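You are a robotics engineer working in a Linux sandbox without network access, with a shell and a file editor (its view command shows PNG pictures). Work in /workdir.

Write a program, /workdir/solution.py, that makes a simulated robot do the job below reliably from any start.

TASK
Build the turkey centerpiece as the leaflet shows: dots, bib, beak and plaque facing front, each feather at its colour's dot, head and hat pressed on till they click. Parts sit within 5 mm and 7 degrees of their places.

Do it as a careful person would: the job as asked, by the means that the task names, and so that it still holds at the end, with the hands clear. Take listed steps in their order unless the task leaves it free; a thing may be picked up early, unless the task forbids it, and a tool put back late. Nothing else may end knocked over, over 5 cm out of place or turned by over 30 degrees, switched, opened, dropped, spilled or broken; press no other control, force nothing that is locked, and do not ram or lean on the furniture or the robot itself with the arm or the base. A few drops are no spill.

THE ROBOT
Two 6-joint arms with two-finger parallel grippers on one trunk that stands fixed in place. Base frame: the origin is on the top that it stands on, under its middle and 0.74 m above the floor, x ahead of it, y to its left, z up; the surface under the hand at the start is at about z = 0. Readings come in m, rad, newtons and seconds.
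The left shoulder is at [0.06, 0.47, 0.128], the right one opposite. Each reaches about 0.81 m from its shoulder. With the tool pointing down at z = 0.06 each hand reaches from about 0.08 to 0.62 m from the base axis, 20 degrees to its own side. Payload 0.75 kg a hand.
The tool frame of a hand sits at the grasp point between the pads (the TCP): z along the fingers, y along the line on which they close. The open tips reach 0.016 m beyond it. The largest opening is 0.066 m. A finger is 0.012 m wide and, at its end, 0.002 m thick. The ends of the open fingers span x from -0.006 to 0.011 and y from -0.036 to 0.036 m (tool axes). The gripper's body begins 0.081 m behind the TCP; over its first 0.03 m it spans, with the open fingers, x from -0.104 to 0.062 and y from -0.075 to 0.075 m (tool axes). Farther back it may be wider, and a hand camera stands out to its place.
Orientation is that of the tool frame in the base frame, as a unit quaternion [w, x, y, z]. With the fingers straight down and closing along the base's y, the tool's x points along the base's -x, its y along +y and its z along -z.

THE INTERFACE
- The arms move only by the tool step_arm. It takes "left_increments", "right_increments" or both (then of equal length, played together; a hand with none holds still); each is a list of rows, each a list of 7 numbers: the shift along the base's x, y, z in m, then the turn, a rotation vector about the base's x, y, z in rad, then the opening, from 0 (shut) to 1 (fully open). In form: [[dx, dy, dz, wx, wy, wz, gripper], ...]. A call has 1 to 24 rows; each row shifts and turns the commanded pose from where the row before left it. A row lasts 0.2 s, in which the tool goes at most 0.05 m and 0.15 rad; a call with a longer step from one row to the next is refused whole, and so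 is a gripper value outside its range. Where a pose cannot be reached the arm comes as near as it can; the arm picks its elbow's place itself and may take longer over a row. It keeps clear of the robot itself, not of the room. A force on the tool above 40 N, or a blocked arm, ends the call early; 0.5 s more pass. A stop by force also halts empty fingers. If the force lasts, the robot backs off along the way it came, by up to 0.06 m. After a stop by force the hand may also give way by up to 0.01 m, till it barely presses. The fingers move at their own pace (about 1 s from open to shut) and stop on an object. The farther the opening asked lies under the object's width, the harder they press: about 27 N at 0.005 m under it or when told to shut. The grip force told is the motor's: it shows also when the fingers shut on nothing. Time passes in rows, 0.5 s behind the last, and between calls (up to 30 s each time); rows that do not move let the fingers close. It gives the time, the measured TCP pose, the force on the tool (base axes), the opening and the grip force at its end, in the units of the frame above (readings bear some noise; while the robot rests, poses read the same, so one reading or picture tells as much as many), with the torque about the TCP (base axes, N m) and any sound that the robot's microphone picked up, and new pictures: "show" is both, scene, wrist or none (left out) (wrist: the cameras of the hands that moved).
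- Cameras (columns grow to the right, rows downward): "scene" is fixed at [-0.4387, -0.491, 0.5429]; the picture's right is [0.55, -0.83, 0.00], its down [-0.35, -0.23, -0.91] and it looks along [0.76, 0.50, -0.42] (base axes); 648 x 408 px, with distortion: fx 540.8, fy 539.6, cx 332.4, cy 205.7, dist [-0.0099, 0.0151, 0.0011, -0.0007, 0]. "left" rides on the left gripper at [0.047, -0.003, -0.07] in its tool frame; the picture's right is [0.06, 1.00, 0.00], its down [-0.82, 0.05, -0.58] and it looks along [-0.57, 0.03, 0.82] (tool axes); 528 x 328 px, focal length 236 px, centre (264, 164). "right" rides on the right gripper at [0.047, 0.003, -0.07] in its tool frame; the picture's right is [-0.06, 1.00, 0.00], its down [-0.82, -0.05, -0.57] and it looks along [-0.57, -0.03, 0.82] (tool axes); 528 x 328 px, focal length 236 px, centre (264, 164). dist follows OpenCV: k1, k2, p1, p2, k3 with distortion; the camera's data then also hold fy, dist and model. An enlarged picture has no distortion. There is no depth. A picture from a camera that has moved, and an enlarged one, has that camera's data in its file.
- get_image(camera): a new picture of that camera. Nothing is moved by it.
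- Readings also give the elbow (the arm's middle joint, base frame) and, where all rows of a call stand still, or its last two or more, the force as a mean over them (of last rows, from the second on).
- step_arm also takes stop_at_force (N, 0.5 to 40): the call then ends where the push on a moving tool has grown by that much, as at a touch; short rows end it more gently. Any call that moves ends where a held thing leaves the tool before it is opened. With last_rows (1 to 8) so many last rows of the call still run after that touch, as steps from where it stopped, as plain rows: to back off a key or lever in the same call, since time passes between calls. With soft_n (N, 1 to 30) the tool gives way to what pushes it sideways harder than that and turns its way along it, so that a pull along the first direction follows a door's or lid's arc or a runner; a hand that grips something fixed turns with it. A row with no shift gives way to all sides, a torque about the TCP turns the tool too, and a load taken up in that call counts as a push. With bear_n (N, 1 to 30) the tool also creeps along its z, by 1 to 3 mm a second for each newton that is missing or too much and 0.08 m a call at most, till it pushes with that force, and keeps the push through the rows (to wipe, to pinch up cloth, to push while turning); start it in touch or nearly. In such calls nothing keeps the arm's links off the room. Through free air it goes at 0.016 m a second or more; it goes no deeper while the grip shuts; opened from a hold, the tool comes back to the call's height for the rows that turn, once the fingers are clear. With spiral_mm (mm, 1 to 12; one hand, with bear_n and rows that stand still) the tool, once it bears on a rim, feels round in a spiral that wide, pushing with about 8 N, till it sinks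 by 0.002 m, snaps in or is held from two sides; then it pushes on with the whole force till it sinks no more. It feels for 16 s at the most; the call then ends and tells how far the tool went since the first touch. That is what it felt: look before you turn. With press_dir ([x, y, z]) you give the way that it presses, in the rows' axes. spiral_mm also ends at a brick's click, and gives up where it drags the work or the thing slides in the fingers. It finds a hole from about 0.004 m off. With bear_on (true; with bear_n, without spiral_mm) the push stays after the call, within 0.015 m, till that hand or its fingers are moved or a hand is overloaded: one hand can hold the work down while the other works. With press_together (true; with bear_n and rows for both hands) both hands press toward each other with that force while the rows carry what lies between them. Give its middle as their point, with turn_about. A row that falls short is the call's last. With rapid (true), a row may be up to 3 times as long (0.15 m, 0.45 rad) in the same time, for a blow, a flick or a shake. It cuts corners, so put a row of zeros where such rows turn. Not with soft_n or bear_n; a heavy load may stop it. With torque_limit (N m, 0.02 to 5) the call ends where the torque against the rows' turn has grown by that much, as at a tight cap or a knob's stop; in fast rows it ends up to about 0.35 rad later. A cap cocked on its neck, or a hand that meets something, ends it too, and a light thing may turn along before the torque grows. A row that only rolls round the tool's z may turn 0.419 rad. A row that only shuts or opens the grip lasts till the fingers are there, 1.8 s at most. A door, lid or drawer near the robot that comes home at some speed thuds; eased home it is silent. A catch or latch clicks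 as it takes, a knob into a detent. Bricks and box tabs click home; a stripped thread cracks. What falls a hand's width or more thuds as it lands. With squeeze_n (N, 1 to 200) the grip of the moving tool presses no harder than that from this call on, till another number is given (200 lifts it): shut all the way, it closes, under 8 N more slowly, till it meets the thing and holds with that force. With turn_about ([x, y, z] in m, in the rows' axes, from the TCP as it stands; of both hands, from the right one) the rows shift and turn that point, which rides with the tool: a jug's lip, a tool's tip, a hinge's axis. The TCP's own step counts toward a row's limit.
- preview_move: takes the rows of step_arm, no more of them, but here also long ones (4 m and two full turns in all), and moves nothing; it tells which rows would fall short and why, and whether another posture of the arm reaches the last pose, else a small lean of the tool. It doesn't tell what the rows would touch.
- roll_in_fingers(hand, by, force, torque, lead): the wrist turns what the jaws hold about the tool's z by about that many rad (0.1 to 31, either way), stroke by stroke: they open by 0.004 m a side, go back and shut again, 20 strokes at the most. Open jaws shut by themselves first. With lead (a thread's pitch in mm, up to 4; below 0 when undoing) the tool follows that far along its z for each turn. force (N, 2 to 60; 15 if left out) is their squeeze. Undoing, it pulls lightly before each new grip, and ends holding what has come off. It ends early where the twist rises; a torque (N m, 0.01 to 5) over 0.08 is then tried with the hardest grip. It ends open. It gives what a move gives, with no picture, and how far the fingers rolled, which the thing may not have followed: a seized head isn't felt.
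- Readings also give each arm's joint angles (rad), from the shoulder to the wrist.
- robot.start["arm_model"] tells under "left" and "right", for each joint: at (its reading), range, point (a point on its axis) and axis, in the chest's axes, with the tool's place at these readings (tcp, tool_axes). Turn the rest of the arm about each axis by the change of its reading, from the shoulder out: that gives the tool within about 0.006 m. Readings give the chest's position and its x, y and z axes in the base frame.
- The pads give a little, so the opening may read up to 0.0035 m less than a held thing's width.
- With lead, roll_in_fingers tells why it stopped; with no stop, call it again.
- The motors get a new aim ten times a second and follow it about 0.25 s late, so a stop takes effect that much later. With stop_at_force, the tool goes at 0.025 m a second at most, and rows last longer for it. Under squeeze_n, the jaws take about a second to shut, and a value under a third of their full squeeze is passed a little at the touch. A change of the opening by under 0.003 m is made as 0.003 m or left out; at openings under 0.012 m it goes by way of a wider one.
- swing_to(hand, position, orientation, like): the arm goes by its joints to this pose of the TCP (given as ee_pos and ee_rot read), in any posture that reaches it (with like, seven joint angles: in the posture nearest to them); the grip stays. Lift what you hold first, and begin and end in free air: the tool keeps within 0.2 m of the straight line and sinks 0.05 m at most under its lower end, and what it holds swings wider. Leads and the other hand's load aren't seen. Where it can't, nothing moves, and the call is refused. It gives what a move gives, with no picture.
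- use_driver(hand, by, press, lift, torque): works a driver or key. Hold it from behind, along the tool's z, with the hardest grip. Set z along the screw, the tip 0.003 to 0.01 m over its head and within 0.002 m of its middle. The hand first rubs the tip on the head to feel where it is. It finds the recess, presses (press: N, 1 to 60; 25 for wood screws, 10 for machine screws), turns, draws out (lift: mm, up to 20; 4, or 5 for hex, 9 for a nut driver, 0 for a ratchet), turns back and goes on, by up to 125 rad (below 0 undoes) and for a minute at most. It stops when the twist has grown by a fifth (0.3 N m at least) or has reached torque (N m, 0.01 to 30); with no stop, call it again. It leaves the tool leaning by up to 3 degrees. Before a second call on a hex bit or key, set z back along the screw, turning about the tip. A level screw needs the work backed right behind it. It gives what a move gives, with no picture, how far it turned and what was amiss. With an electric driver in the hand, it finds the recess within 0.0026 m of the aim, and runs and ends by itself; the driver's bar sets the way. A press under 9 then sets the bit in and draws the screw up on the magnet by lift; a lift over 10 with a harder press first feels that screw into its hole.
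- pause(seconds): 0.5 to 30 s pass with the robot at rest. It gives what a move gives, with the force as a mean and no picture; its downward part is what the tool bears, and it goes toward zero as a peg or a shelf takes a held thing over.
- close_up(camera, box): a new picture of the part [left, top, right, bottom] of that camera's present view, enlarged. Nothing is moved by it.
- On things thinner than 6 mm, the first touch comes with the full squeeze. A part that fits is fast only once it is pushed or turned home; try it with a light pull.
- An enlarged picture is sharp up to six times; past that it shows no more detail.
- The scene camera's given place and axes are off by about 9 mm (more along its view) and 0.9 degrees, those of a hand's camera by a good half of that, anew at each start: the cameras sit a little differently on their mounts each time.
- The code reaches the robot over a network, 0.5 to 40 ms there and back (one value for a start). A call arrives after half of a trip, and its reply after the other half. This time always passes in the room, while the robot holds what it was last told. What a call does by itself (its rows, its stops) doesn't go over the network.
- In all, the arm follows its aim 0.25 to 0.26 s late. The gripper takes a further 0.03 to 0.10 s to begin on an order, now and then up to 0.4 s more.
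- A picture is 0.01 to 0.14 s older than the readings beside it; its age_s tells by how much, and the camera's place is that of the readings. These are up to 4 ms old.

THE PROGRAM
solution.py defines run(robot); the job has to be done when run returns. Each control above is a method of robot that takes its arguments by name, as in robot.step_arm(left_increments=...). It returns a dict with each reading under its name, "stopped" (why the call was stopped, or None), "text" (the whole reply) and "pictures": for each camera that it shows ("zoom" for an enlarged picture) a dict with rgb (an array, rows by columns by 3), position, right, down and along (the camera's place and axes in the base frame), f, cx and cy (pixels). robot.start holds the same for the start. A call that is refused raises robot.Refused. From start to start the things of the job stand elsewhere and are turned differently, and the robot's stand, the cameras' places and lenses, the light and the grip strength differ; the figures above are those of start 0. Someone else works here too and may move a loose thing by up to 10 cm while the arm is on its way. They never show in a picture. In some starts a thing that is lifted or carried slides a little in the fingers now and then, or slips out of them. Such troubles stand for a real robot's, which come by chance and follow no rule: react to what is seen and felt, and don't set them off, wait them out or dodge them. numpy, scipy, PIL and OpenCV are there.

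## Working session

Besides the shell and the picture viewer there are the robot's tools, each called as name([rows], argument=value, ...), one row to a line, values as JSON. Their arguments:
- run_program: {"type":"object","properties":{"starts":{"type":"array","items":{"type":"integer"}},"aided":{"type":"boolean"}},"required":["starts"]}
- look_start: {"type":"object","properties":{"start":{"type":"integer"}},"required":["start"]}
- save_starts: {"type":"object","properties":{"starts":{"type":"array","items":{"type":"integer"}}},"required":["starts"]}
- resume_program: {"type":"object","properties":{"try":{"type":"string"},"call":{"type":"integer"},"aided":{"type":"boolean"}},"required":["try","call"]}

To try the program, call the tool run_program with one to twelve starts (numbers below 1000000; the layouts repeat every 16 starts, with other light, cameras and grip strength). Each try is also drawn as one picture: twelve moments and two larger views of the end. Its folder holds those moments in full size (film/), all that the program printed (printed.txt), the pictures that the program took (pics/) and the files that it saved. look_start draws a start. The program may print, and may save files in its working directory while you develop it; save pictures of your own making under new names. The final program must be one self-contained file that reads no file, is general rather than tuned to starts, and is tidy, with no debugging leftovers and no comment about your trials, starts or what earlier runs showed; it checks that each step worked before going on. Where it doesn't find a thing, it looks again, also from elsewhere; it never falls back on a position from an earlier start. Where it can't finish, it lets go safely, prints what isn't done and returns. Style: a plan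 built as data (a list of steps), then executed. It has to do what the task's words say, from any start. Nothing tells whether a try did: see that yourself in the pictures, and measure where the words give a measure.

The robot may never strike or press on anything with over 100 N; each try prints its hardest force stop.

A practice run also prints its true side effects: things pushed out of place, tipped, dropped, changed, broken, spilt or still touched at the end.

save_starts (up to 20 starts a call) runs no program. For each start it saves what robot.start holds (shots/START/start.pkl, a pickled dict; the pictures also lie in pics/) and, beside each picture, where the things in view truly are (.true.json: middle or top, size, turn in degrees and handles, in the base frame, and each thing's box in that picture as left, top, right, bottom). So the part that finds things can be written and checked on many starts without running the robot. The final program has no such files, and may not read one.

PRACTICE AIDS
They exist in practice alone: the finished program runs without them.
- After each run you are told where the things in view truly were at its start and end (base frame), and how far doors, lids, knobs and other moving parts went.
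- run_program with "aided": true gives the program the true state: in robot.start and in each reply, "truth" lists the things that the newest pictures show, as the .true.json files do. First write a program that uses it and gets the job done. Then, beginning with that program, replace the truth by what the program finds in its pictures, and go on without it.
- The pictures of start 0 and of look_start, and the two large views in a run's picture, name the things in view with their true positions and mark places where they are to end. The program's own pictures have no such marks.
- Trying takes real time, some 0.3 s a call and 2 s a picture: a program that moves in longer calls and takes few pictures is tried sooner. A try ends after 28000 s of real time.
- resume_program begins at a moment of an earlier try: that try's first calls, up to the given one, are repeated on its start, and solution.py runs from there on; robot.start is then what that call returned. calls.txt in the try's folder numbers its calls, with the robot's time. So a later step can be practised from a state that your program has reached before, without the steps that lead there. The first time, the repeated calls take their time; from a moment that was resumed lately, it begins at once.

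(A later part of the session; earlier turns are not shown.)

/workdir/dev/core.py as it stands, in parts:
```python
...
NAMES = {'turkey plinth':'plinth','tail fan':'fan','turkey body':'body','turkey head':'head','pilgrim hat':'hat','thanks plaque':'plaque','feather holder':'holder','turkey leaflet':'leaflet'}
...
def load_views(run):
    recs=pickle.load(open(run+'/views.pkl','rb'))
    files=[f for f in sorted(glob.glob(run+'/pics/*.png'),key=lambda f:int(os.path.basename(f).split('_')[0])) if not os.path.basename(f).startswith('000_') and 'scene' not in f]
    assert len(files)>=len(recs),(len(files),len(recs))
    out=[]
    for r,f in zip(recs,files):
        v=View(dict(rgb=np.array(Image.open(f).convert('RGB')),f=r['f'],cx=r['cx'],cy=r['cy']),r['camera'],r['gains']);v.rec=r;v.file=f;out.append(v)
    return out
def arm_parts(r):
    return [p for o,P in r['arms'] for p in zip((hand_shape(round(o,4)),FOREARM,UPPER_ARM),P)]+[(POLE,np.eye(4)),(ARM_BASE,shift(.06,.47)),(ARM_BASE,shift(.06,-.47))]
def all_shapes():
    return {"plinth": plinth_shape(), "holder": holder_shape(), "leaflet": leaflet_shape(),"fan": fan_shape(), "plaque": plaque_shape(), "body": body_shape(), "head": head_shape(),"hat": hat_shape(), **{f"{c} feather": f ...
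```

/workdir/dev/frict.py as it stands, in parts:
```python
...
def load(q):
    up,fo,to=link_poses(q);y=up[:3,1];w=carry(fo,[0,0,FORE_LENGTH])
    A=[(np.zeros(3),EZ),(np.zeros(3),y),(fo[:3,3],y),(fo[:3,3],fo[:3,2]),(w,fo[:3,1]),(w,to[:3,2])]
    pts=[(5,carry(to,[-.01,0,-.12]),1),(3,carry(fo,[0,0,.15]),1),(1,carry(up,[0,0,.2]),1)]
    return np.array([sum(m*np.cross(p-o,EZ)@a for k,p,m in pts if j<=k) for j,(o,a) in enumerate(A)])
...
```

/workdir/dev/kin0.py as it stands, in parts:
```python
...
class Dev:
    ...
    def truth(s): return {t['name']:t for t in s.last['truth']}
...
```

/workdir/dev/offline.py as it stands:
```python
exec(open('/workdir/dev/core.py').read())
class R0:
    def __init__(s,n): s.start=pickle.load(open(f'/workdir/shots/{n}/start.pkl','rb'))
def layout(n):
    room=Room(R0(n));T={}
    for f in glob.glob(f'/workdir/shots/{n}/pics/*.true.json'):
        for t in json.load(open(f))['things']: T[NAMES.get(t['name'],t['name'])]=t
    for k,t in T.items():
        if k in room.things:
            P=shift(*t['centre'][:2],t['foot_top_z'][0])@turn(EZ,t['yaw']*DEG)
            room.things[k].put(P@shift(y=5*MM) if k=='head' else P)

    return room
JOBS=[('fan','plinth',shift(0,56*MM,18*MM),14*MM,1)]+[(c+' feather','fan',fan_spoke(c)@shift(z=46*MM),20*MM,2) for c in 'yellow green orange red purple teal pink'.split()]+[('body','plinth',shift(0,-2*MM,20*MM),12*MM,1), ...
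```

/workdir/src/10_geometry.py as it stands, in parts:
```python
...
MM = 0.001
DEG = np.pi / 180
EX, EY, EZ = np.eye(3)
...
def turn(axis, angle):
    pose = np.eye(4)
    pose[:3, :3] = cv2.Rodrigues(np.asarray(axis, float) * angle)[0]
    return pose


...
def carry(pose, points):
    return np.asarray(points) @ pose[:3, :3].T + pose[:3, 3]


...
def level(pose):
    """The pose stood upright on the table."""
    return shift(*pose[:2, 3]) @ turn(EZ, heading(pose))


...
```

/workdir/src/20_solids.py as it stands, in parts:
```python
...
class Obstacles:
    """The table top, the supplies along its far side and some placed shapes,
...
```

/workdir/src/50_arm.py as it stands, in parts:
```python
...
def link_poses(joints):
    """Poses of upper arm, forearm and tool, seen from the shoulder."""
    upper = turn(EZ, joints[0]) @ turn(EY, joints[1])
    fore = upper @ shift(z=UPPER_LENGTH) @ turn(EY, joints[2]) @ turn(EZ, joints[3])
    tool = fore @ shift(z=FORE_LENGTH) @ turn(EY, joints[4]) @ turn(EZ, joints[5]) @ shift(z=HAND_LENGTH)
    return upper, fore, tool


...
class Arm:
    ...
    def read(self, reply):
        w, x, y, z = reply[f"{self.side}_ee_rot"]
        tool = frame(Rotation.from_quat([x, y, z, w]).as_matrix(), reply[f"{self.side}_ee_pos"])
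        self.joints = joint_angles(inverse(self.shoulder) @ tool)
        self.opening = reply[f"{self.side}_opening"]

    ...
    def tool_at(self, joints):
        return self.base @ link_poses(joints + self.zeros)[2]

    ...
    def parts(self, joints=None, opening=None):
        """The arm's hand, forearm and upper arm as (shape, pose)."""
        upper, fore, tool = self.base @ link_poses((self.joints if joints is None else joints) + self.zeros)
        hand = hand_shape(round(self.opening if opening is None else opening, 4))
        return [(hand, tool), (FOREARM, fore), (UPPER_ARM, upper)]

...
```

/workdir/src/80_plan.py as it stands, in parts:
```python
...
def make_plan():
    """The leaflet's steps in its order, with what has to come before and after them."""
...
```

View /workdir/pics/a.png

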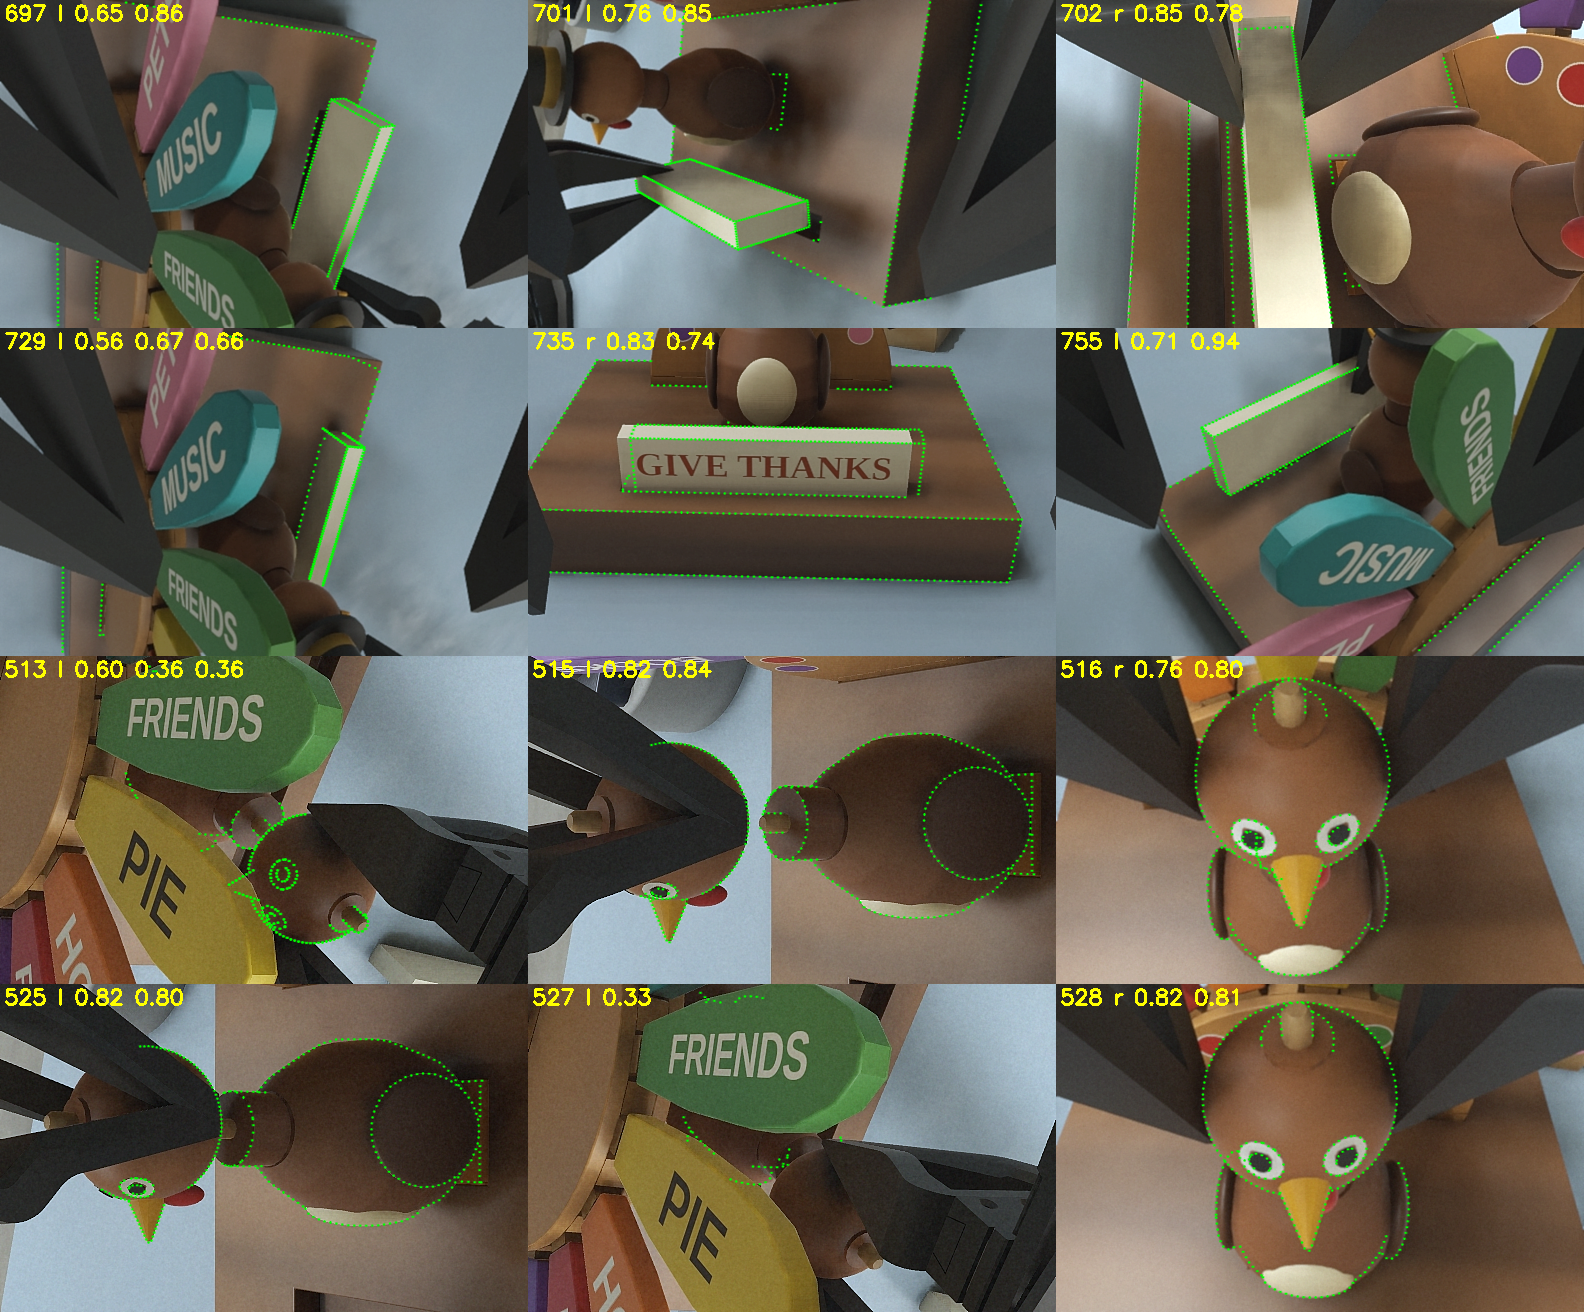

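```bash
cd /workdir
cat > dev/lineups.py <<'E'
# line-up data: groups of views of a held part over its base, with the truth
exec(open('/workdir/dev/core.py').read())
S=all_shapes();SEATS={s.part:s for s in make_plan()[2].arguments[0]}
def groups(prefixes):
    for run in sorted(d for p in prefixes for d in glob.glob('/workdir/runs/'+p+'*')):
        log=pickle.load(open(run+'/log.pkl','rb'))[0];M=pickle.load(open(run+'/moves.pkl','rb'))
        bad=next((i for i,(n,a,r) in enumerate(log,1) if i>10 and any('reach' in k for k in r)),9999)
        cur=[]
        for v in load_views(run):
            r=v.rec;F=r['fits'];v.run=os.path.basename(run)
            if r['call']>=bad: break
            held={m['side']:m['held'] for m in M if m['call']<=r['call']}
            part=next((n for n in reversed([f[0] for f in F]) if n in SEATS and SEATS[n].base==F[0][0]),None) if F else None
            if part is None and cur and F and F[0][0]==SEATS[cur[0].part].base and len(F)==1 and F[0][5]<.35 and len(cur)<3: part=cur[0].part
            side=part and next((s for s,k in held.items() if k==part.split()[-1]),None)
            if part and side:
                v.part,v.holder=part,side;cur.append(v)
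                v.truth={NAMES.get(t['name'],t['name']):t for n,a,q in log[max(0,r['call']-12):r['call']] for t in q.get('truth') or []}
                v.arms=arm_parts(r)[:6]
                if side==r['side']:
                    if len(cur)==3: yield cur
                    cur=[]
            else: cur=[]
def true_rel(v):
    """true middle of the part minus true middle of the base, in plinth axes"""
    b=SEATS[v.part].base;R=turn(EZ,v.truth['plinth']['yaw']*DEG)[:3,:3]
    return (np.array(v.truth[v.part]['centre'])-v.truth[b]['centre'])@R
def mid(n,P): return carry(P,S[n].centre if n!='head' else np.array([0,-5,21.2])*MM)
def est_rel(v,P,B):
    return (mid(v.part,P)-mid(SEATS[v.part].base,B))@level(v.rec['things']['plinth'])[:3,:3]
if __name__=='__main__':
    out={}
    for g in groups(sys.argv[1:]):
        v=g[0];b=SEATS[v.part].base;T=v.rec['things'];last=g[-1]
        V=pickle.load(open('/workdir/runs/%s/views.pkl'%v.run,'rb'))
        e0=(est_rel(v,T[v.part],T[b])-true_rel(v))/MM
        T=last.rec['things'];e2=(est_rel(last,T[v.part],T[b])-true_rel(last))/MM
        out.setdefault(v.part.split()[-1],[]).append((v.run,v.rec['call'],e0,e2))
    for k,l in out.items():
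        a=np.array([x[2] for x in l]);c=np.array([x[3] for x in l])
        print(k,len(l),'prior mean',a.mean(0),'sd',a.std(0),'| after two views mean',c.mean(0),'sd',c.std(0))
        for x in l:
            if np.linalg.norm(x[3]-np.median(c,0))>2.5: print('    ',*x)
E
python3 dev/lineups.py 021 022
```

```text
fan 12 prior mean [-0.4  -0.59  1.24] sd [1.37 0.93 1.79] | after two views mean [ 0.23 -0.01  0.66] sd [0.78 0.5  0.4 ]
feather 68 prior mean [-0.23  1.    3.08] sd [1.86 1.27 2.39] | after two views mean [-0.32 -0.55  0.56] sd [0.5  0.67 0.52]
body 14 prior mean [-0.44  0.63  1.59] sd [1.98 1.36 1.14] | after two views mean [ 0.02 -0.24  1.46] sd [0.78 0.61 0.59]
     022_start13 445 [-1.45  2.79 -0.63] [-2.23 -1.78 -0.01]
head 13 prior mean [ 0.4  -0.08  1.25] sd [1.83 0.94 1.15] | after two views mean [ 1.44 -0.12  0.76] sd [1.7  0.62 1.12]
     022_start6 513 [-0.77 -1.51  1.25] [ 4.47 -1.38  2.6 ]
     022_start6 525 [4.18 0.38 3.33] [3.17 0.12 3.48]
hat 7 prior mean [-0.32 -0.62  1.87] sd [2.04 1.86 0.92] | after two views mean [0.34 0.29 0.17] sd [0.55 0.59 0.47]
plaque 13 prior mean [ 1.94 -0.61  2.92] sd [3.95 1.98 1.43] | after two views mean [2.53 0.16 2.16] sd [2.37 0.59 1.06]
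     021_start3 702 [-0.39 -2.09  3.14] [-1.02  0.05  0.97]
     022_start1 697 [-0.05  0.13 -0.68] [5.83 0.51 3.6 ]
     022_start1 711 [ 6.06 -1.    2.88] [5.53 0.62 3.01]
     022_start1 755 [-0.74  0.36  1.62] [4.6  0.19 3.23]
     022_start1 787 [9.44 0.51 3.59] [6.93 1.71 4.16]
```

```bash
cd /workdir && cat > /tmp/q.py <<'E'
exec(open('/workdir/dev/offline.py').read())
room=layout(9);L,R=room.arms
def seg(a,b,c,d):
    t=np.linspace(0,1,25)[:,None];return cdist(a+t*(b-a),c+t*(d-c)).min()
def bones(arm,q):
    u,f,t=arm.base@link_poses(q);w=carry(f,[0,0,.3]);return dict(fore=(f[:3,3],w),hand=(w,carry(t,[0,0,-.08])),fing=(carry(t,[0,0,-.08]),t[:3,3]))
def gap(ql,qr,ol,orr):
    O=Obstacles(L.parts(ql,ol));pts=np.vstack([carry(p,s.skin) for s,p in R.parts(qr,orr)]);pts=pts[(pts[:,2]>.1)&(pts[:,0]<.55)]
    a,b=bones(L,ql),bones(R,qr);d={k+'-'+m:seg(*a[k],*b[m]) for k in a for m in b}
    return O.gap(pts,.1),d
log=pickle.load(open('runs/022_start9/log.pkl','rb'))[0]
for i in (237,243):
    r=log[i-1][2];L.read(r);R.read(r);g,d=gap(L.joints,R.joints,L.opening,R.opening);print(i,g,{k:round(v*1000) for k,v in d.items()})
res=[]
for run in sorted(glob.glob('runs/02[12]*')):
    log=pickle.load(open(run+'/log.pkl','rb'))[0];M=pickle.load(open(run+'/moves.pkl','rb'))
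    bad=next((i for i,(n,a,r) in enumerate(log,1) if i>10 and any('reach' in k for k in r)),9999)
    for m in M:
        if m['call']>=bad or len(m['path'])<8: continue
        r=log[m['call']-1][2];L.read(r);R.read(r)
        for q in m['path'][::3]:
            ql,qr=(q,R.joints) if m['side']=='left' else (L.joints,q)
            if np.linalg.norm(L.tool_at(ql)[:3,3]-R.tool_at(qr)[:3,3])<.33: res.append((*gap(ql,qr,L.opening,R.opening),run,m['call']))
res.sort(key=lambda e:e[0]);print(len(res))
for g,d,run,c in res[:14]: k=min(d,key=d.get);print('%.0f'%(g*1000),k,round(d[k]*1000),run[5:],c)
for k in res[0][1]: print(k,np.sort([e[1][k] for e in res])[:4]*1000)
E
python3 /tmp/q.py
```

```text
237 0.0133516258610627 {'fore-fore': 247, 'fore-hand': 130, 'fore-fing': 58, 'hand-fore': 247, 'hand-hand': 130, 'hand-fing': 58, 'fing-fore': 327, 'fing-hand': 210, 'fing-fing': 136}
243 0.015803471944692227 {'fore-fore': 243, 'fore-hand': 126, 'fore-fing': 54, 'hand-fore': 243, 'hand-hand': 126, 'hand-fing': 54, 'fing-fore': 327, 'fing-hand': 211, 'fing-fing': 137}
2773
4 hand-fing 95 022_start0 357
8 hand-fing 109 022_start0 363
8 fing-fing 113 022_start0 899
8 hand-fing 109 022_start0 363
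9 hand-fing 108 022_start0 363
10 fing-hand 95 022_start0 546
11 fing-fing 117 021_start0 213
12 fing-hand 126 021_start5 463
14 fing-fing 193 021_start3 200
14 fing-fing 122 021_start0 217
14 fing-fing 102 022_start9 203
14 hand-fing 131 022_start0 307
14 fing-fing 114 021_start3 294
14 fing-fing 118 022_start0 245
fore-fore [166.68 173.56 175.01 175.59]
fore-hand [137.37 138.56 139.89 140.  ]
fore-fing [74.86 84.29 85.61 87.24]
hand-fore [143.03 143.8  145.99 146.98]
hand-hand [134.99 135.98 136.07 136.17]
hand-fing [74.86 84.29 85.51 87.99]
fing-fore [82.23 84.74 86.08 87.82]
fing-hand [82.23 84.74 86.08 87.82]
fing-fing [86.86 88.78 92.09 92.13]
```

```bash
cd /workdir && sed -n '/set the head on/,/set the hat on/p' runs/022_start0/dev.txt | grep -v "recheck" | cut -c1-125 | head -60
```

```text
[523] == set the head on t 1163 cpu 39
[536]  took head right lean 20 op 36.7
[544]    cmp l sup 0.87 0.86 [-0.2  1.3  0.  -0.8  1.8  0.1]
[547]    cmp l sup 0.89 0.95 [-0.8 -0.6 -0.8  0.6 -0.8 -0. ]
[548]    cmp r sup 0.00 FAILED
[548]    lined True [ 1.   0.8 19.7] head [308, 43, 145] y18.0 t0 body [307, 46, 66] y32.0 t0
[556]    cmp l sup 0.86 0.84 [ 0.4 -0.1  0.9 -1.5 -0.  -0.3]
[561]    cmp l sup 0.84 0.83 [-0.6  0.7  0.1  3.   2.2  0.1]
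[562]    cmp r sup 1.00 0.67 0.67 [ 0.6  0.4  0.2  1.  -1.6  0.4]
[562]    lined True [0.6 0.2 6.7] head [308, 41, 132] y17.0 t4 body [306, 47, 67] y32.0 t0
[562]  insert head IN [0.6 0.2 6.7 2.2 0.7 0.1] head [308, 41, 132] y17.0 t4
[566]    plinth sup 0.83 [ 0.2  0.8 -0.2]
[567]    cmp l sup 0.82 0.91 [ 0.6  0.1  0.6  2.8  1.3 -9.3]
[567]  examine head True [ 0.6  0.1  6.6  2.8  1.3 -9.3] head [308, 41, 131] y17.0 t4
[567] == press the head home t 1258 cpu 42
[580]  took head left lean 10 op 3.7
[585]  bear True left [0.2 0.5 2.2]
[594]    cmp r sup 0.72 0.93 [ 0.  -1.3  1.6  4.8 -0.7 -6.3]
[596]    cmp r sup 0.79 0.90 [-0.2  0.9 -0.5  0.2  0.2  0.2]
[599]    cmp r sup 0.72 0.87 [ 0.1  0.4 -0.1 -0.1  0.1  0. ]
[599]  examine head True [ 0.1  0.1  1.2  4.9 -0.4 -6. ] head [309, 41, 127] y26.0 t5
[611]  took head left lean 10 op 3.7
[620]    cmp r sup 0.68 0.94 [-0.1 -1.8  2.   4.8 -1.1 -6.4]
[622]    cmp r sup 0.77 0.93 [-0.3  1.3 -0.7  0.1  0.3  0.5]
[625]    cmp r sup 0.70 0.90 [ 0.2  0.5 -0.2 -0.2  0.2 -0. ]
[625]  examine head True [ 0.   0.   1.2  4.6 -0.7 -5.9] head [309, 41, 127] y27.0 t5
[636]  took head left lean 10 op 3.7
[645]    cmp r sup 0.65 0.94 [-0.  -1.8  2.   4.5 -0.9 -6.3]
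[647]    cmp r sup 0.78 0.93 [-0.3  1.3 -0.8  0.1  0.3  0.4]
[650]    cmp r sup 0.71 0.89 [ 0.1  0.5 -0.1 -0.2  0.1  0. ]
[650]  examine head True [ 0.   0.   1.2  4.4 -0.5 -5.8] head [309, 41, 127] y27.0 t5
[659]  took head left lean 10 op 3.7
[668]    cmp r sup 0.65 0.92 [ 0.  -1.8  1.9  4.3 -0.7 -6.2]
[670]    cmp r sup 0.76 0.93 [-0.1  1.  -0.2 -0.3  0.5  0.7]
[673]    cmp r sup 0.72 0.91 [ 0.2  0.5 -0.3 -0.   0.  -0. ]
[673]  examine head True [ 0.2 -0.3  1.6  4.  -0.2 -5.5] head [309, 41, 127] y27.0 t5
[673] !! SETBACK in press_head : the head does not click home with its beak to the front
[688]  took head left lean 10 op 3.7
[697]    cmp r sup 0.63 0.94 [-0.  -1.9  2.   3.9 -0.9 -6.1]
[699]    cmp r sup 0.71 0.92 [-0.1  0.4 -0.2 -0.2  0.2  0.2]
[702]    cmp r sup 0.69 0.90 [ 0.2  1.2 -0.7 -0.1  0.2  0.2]
[702]  examine head True [ 0.2 -0.3  1.2  3.7 -0.5 -5.7] head [309, 41, 127] y27.0 t4
[714]  took head left lean 10 op 3.7
[723]    cmp r sup 0.66 0.94 [-0.  -1.7  1.8  2.9 -0.9 -5.8]
[725]    cmp r sup 0.66 0.94 [-0.1  0.2  0.   0.2  0.4  0. ]
[728]    cmp r sup 0.73 0.88 [ 0.2  1.2 -0.7 -0.   0.2  0.2]
[728]  examine head True [ 0.2 -0.3  1.3  3.1 -0.4 -5.5] head [309, 41, 127] y27.0 t3
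[739]  took head left lean 10 op 3.7
[748]    cmp r sup 0.67 0.93 [ 0.1 -1.9  1.9  2.9 -0.9 -5.5]
[750]    cmp r sup 0.70 0.93 [-0.2  0.6 -0.3  0.1  0.2  0.2]
[752]    cmp r sup 0.70 0.95 [ 0.1  0.3 -0.2 -0.1 -0.   0.1]
[752]  examine head True [ 0.1 -1.   1.5  2.9 -0.8 -5.3] head [309, 41, 127] y27.0 t3
[763]  took head left lean 10 op 3.7
[772]    cmp r sup 0.64 0.94 [-0.2 -2.1  2.1  3.1 -1.  -5.6]
[775]    cmp r sup 0.73 0.90 [-0.   0.5  0.  -0.2  0.7  0.9]
[778]    cmp r sup 0.71 0.92 [ 0.4  0.9 -0.6 -0.2  0.1 -0.1]
[778]  examine head True [ 0.3 -0.6  1.6  2.7 -0.2 -4.7] head [309, 41, 127] y28.0 t3
[778] !! SETBACK in press_head : the head does not click home with its beak to the front
[793]  took head left lean 10 op 3.7
[802]    cmp r sup 0.68 0.91 [-0.2 -1.5  1.8  2.4 -0.9 -5.3]
```

```bash
cd /workdir && ls && wc -l src/*.py && cat build.sh && cat src/10_geometry.py src/20_solids.py
```

```text
build.sh
dev
mont.py
pics
runs
shots
show_layouts.py
solution.py
src
start0
  105 src/10_geometry.py
  140 src/20_solids.py
  127 src/30_shapes.py
  261 src/40_vision.py
   19 src/42_paints.py
  206 src/50_arm.py
  210 src/60_room.py
   81 src/62_calibration.py
  219 src/64_search.py
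   86 src/70_grips.py
   98 src/72_handling.py
   57 src/74_aligning.py
  216 src/76_seating.py
   67 src/77_pressing.py
  106 src/78_plinth.py
   92 src/80_plan.py
 2090 total
#!/bin/bash
# build.sh [dev files...]: solution.py = src + optional dev files
cd /workdir; cat src/*.py "$@" > solution.py; python3 -c "import ast;ast.parse(open('solution.py').read())"
import itertools
from contextlib import suppress
from dataclasses import dataclass, field, replace
from functools import cached_property, lru_cache

import cv2
import numpy as np
from scipy.optimize import least_squares, linear_sum_assignment
from scipy.spatial import ConvexHull
from scipy.spatial.distance import cdist
from scipy.spatial.transform import Rotation

MM = 0.001
DEG = np.pi / 180
EX, EY, EZ = np.eye(3)


# ---------------------------------------------------------------- poses (4 x 4 matrices)

def unit(v):
    return v / np.maximum(np.linalg.norm(v, axis=-1, keepdims=True), 1e-12)


def shift(x=0.0, y=0.0, z=0.0):
    pose = np.eye(4)
    pose[:3, 3] = x, y, z
    return pose


def turn(axis, angle):
    pose = np.eye(4)
    pose[:3, :3] = cv2.Rodrigues(np.asarray(axis, float) * angle)[0]
    return pose


def frame(rotation, origin):
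    pose = shift(*origin)
    pose[:3, :3] = rotation
    return pose


def inverse(pose):
    return frame(pose[:3, :3].T, -pose[:3, :3].T @ pose[:3, 3])


def carry(pose, points):
    return np.asarray(points) @ pose[:3, :3].T + pose[:3, 3]


def nudge(pose, step):
    """The pose shifted by step[:3] and turned about its own origin by step[3:], in outer axes."""
    return frame(cv2.Rodrigues(np.array(step[3:], float))[0] @ pose[:3, :3], pose[:3, 3] + step[:3])


def offset(pose, other):
    """The step that nudges pose into other."""
    spin = Rotation.from_matrix(other[:3, :3] @ pose[:3, :3].T).as_rotvec()
    return np.r_[other[:3, 3] - pose[:3, 3], spin]


def apart(pose, other):
    """Distance and angle between two poses."""
    step = offset(pose, other)
    return np.linalg.norm(step[:3]), np.linalg.norm(step[3:])


def between(pose, other, spacing=2 * MM):
    """Evenly spaced poses from just after pose up to other."""
    step = offset(pose, other)
    count = int(max(np.linalg.norm(step[:3]), 0.15 * np.linalg.norm(step[3:])) / spacing) + 1
    return [nudge(pose, step * k / count) for k in range(1, count + 1)]


def pointing(along, across, origin):
    """The pose whose z runs along one direction and whose y lies nearest to another."""
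    z = unit(np.asarray(along, float))
    x = unit(np.cross(across, z))
    return frame(np.c_[x, np.cross(z, x), z], origin)


def bearing(azimuth, elevation):
    return np.array([np.cos(azimuth) * np.cos(elevation), np.sin(azimuth) * np.cos(elevation), np.sin(elevation)])


def heading(pose):
    return np.arctan2(pose[1, 0], pose[0, 0])


def level(pose):
    """The pose stood upright on the table."""
    return shift(*pose[:2, 3]) @ turn(EZ, heading(pose))


def spread(place, angle, axes=np.eye(3)):
    """Covariance of a step, from standard deviations along and about the given axes."""
    both = np.kron(np.eye(2), axes)
    sigma = np.r_[np.broadcast_to(place, 3), np.broadcast_to(angle, 3)]
    return both @ np.diag(sigma ** 2) @ both.T


def lever(arm):
    """Maps a step about one point to the same step about a point that lies arm away from it."""
    matrix = np.eye(6)
    matrix[:3, 3:] = np.cross(np.eye(3), arm).T
    return matrix


# ---------------------------------------------------------------- shapes made of convex solids

class Solid:
    """A convex piece of one paint."""

    def __init__(self, points, paint, outlined=True):
        self.points, self.paint, self.outlined = np.asarray(points, float), paint, outlined
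        self.planes = np.unique(ConvexHull(self.points).equations.round(7), axis=0)
        self.centre = (self.points.max(0) + self.points.min(0)) / 2
        self.radius = np.linalg.norm(self.points - self.centre, axis=1).max()

    def hit(self, eye, rays):
        """Distance along each unit ray at which it enters the solid; infinite where it misses."""
        depth = np.full(len(rays), np.inf)
        to_centre = self.centre - eye
        near = np.nonzero(to_centre @ to_centre - (rays @ to_centre) ** 2 < self.radius ** 2)[0]
        if len(near):
            slope = rays[near] @ self.planes[:, :3].T
            cut = -(self.planes[:, :3] @ eye + self.planes[:, 3]) / np.where(slope == 0, 1e-12, slope)
            enter = np.where(slope < 0, cut, -np.inf).max(1)
            leave = np.where(slope >= 0, cut, np.inf).min(1)
            depth[near] = np.where((enter < leave) & (enter > 0), enter, np.inf)
        return depth

    def skin(self, spacing):
        """Points all over the surface, about so far apart."""
        found = [self.points]
        for corners in self.points[ConvexHull(self.points).simplices]:
            count = int(1.5 * cdist(corners, corners).max() / spacing) + 1
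            shares = [(a, b, count - a - b) for a in range(count + 1) for b in range(count + 1 - a)]
            found.append(np.array(shares) @ corners / count)
        found = np.vstack(found)
        return found[np.unique(np.floor(found / spacing), axis=0, return_index=True)[1]]


@dataclass
class Mark:
    """A closed line on a surface (a hole's rim, a painted patch), anticlockwise seen from outside."""
    points: np.ndarray
    inner: str
    outer: str
    hole: bool = False
    facing: np.ndarray = field(init=False)

    def __post_init__(self):
        self.facing = unit(np.cross(self.points, np.roll(self.points, -1, 0)).sum(0))


class Shape:
    def __init__(self, solids, marks=(), creases=(), tells=()):
        """creases: sharp edges as (end, other end, one face's normal, the other's, paint).
        tells: small patches that only the front bears, as (points, normal, paint)."""
        self.solids, self.marks, self.creases, self.tells = list(solids), list(marks), list(creases), list(tells)
        self.points = np.vstack([solid.points for solid in self.solids])
        self.centre = (self.points.max(0) + self.points.min(0)) / 2
        self.radius = np.linalg.norm(self.points - self.centre, axis=1).max()

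    @cached_property
    def skin(self):
        return np.vstack([solid.skin(np.clip(solid.radius / 4, 5 * MM, 18 * MM)) for solid in self.solids])

    @cached_property
    def probes(self):
        """Points spread evenly just under the surface that shows."""
        skin = np.vstack([solid.skin(self.radius / 20) for solid in self.solids if solid.outlined])
        return np.random.default_rng(0).permutation(0.92 * skin + 0.08 * skin.mean(0))[:150]


FAR_SIDE, SUPPLY_HEIGHT = 0.65, 0.15


class Obstacles:
    """The table top, the supplies along its far side and some placed shapes,
    ready for asking how near points come to them."""

    def __init__(self, things):
        placed = [(solid, pose) for shape, pose in things for solid in shape.solids]
        self.centres = np.array([carry(pose, solid.centre) for solid, pose in placed])
        self.radii = np.array([solid.radius for solid, _ in placed])
        self.planes = [solid.planes @ inverse(pose) for solid, pose in placed]

    def gap(self, points, enough=40 * MM):
        least = min(enough, points[:, 2].min(), np.maximum(FAR_SIDE - points[:, 0], points[:, 2] - SUPPLY_HEIGHT).min())
        outside = cdist(self.centres, points) - self.radii[:, None]
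        for index in np.nonzero(outside.min(1) < least)[0]:
            near, planes = points[outside[index] < least], self.planes[index]
            if len(near):
                least = min(least, (near @ planes[:, :3].T + planes[:, 3]).max(1).min())
        return least


# The builders below take millimetres and give points in metres.

def box(x, y, z):
    return np.array(list(itertools.product(x, y, z))) * MM


def oblong(half_x, half_y, y=0.0, z=0.0):
    return np.array([[-half_x, y - half_y, z], [half_x, y - half_y, z],
                     [half_x, y + half_y, z], [-half_x, y + half_y, z]]) * MM


def ring(radius, z=0.0, count=24):
    angle = np.arange(count) * 2 * np.pi / count
    return np.c_[radius * np.cos(angle), radius * np.sin(angle), np.full(count, z)] * MM


def lathe(profile, count=24):
    return np.vstack([ring(radius, z, count) for radius, z in profile])


def ellipsoid(centre, radii, count=20):
    angle = np.linspace(0.06, np.pi - 0.06, count // 2 + 2)
    return lathe(zip(np.sin(angle), np.cos(angle)), count) * radii + np.array(centre) * MM


def slab(outline, half):
    """An outline in the x-z plane, made thick along y."""
    return np.array([[x, y, z] for y in (-half, half) for x, z in outline]) * MM


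def slab_creases(outline, half, paint):
    """The rims of both faces of a slab whose outline runs anticlockwise in x, z."""
    found = []
    for (x0, z0), (x1, z1) in zip(outline, np.roll(outline, -1, 0)):
        side = unit(np.array([z1 - z0, 0, x0 - x1]))
        for sign in (-1, 1):
            ends = np.array([[x0, sign * half, z0], [x1, sign * half, z1]]) * MM
            found.append((*ends, side, sign * EY, paint))
    return found


def block(length, width, height, paint):
    """The solid and the creases of a block that stands on the origin."""
    outline = np.array([[length / 2, 0], [length / 2, height], [-length / 2, height], [-length / 2, 0]])
    across = [(np.array([x, -width / 2, z]) * MM, np.array([x, width / 2, z]) * MM,
               np.sign(x) * EX, EZ if z else -EZ, paint) for x, z in outline]
    return Solid(slab(outline, width / 2), paint), slab_creases(outline, width / 2, paint) + across
```

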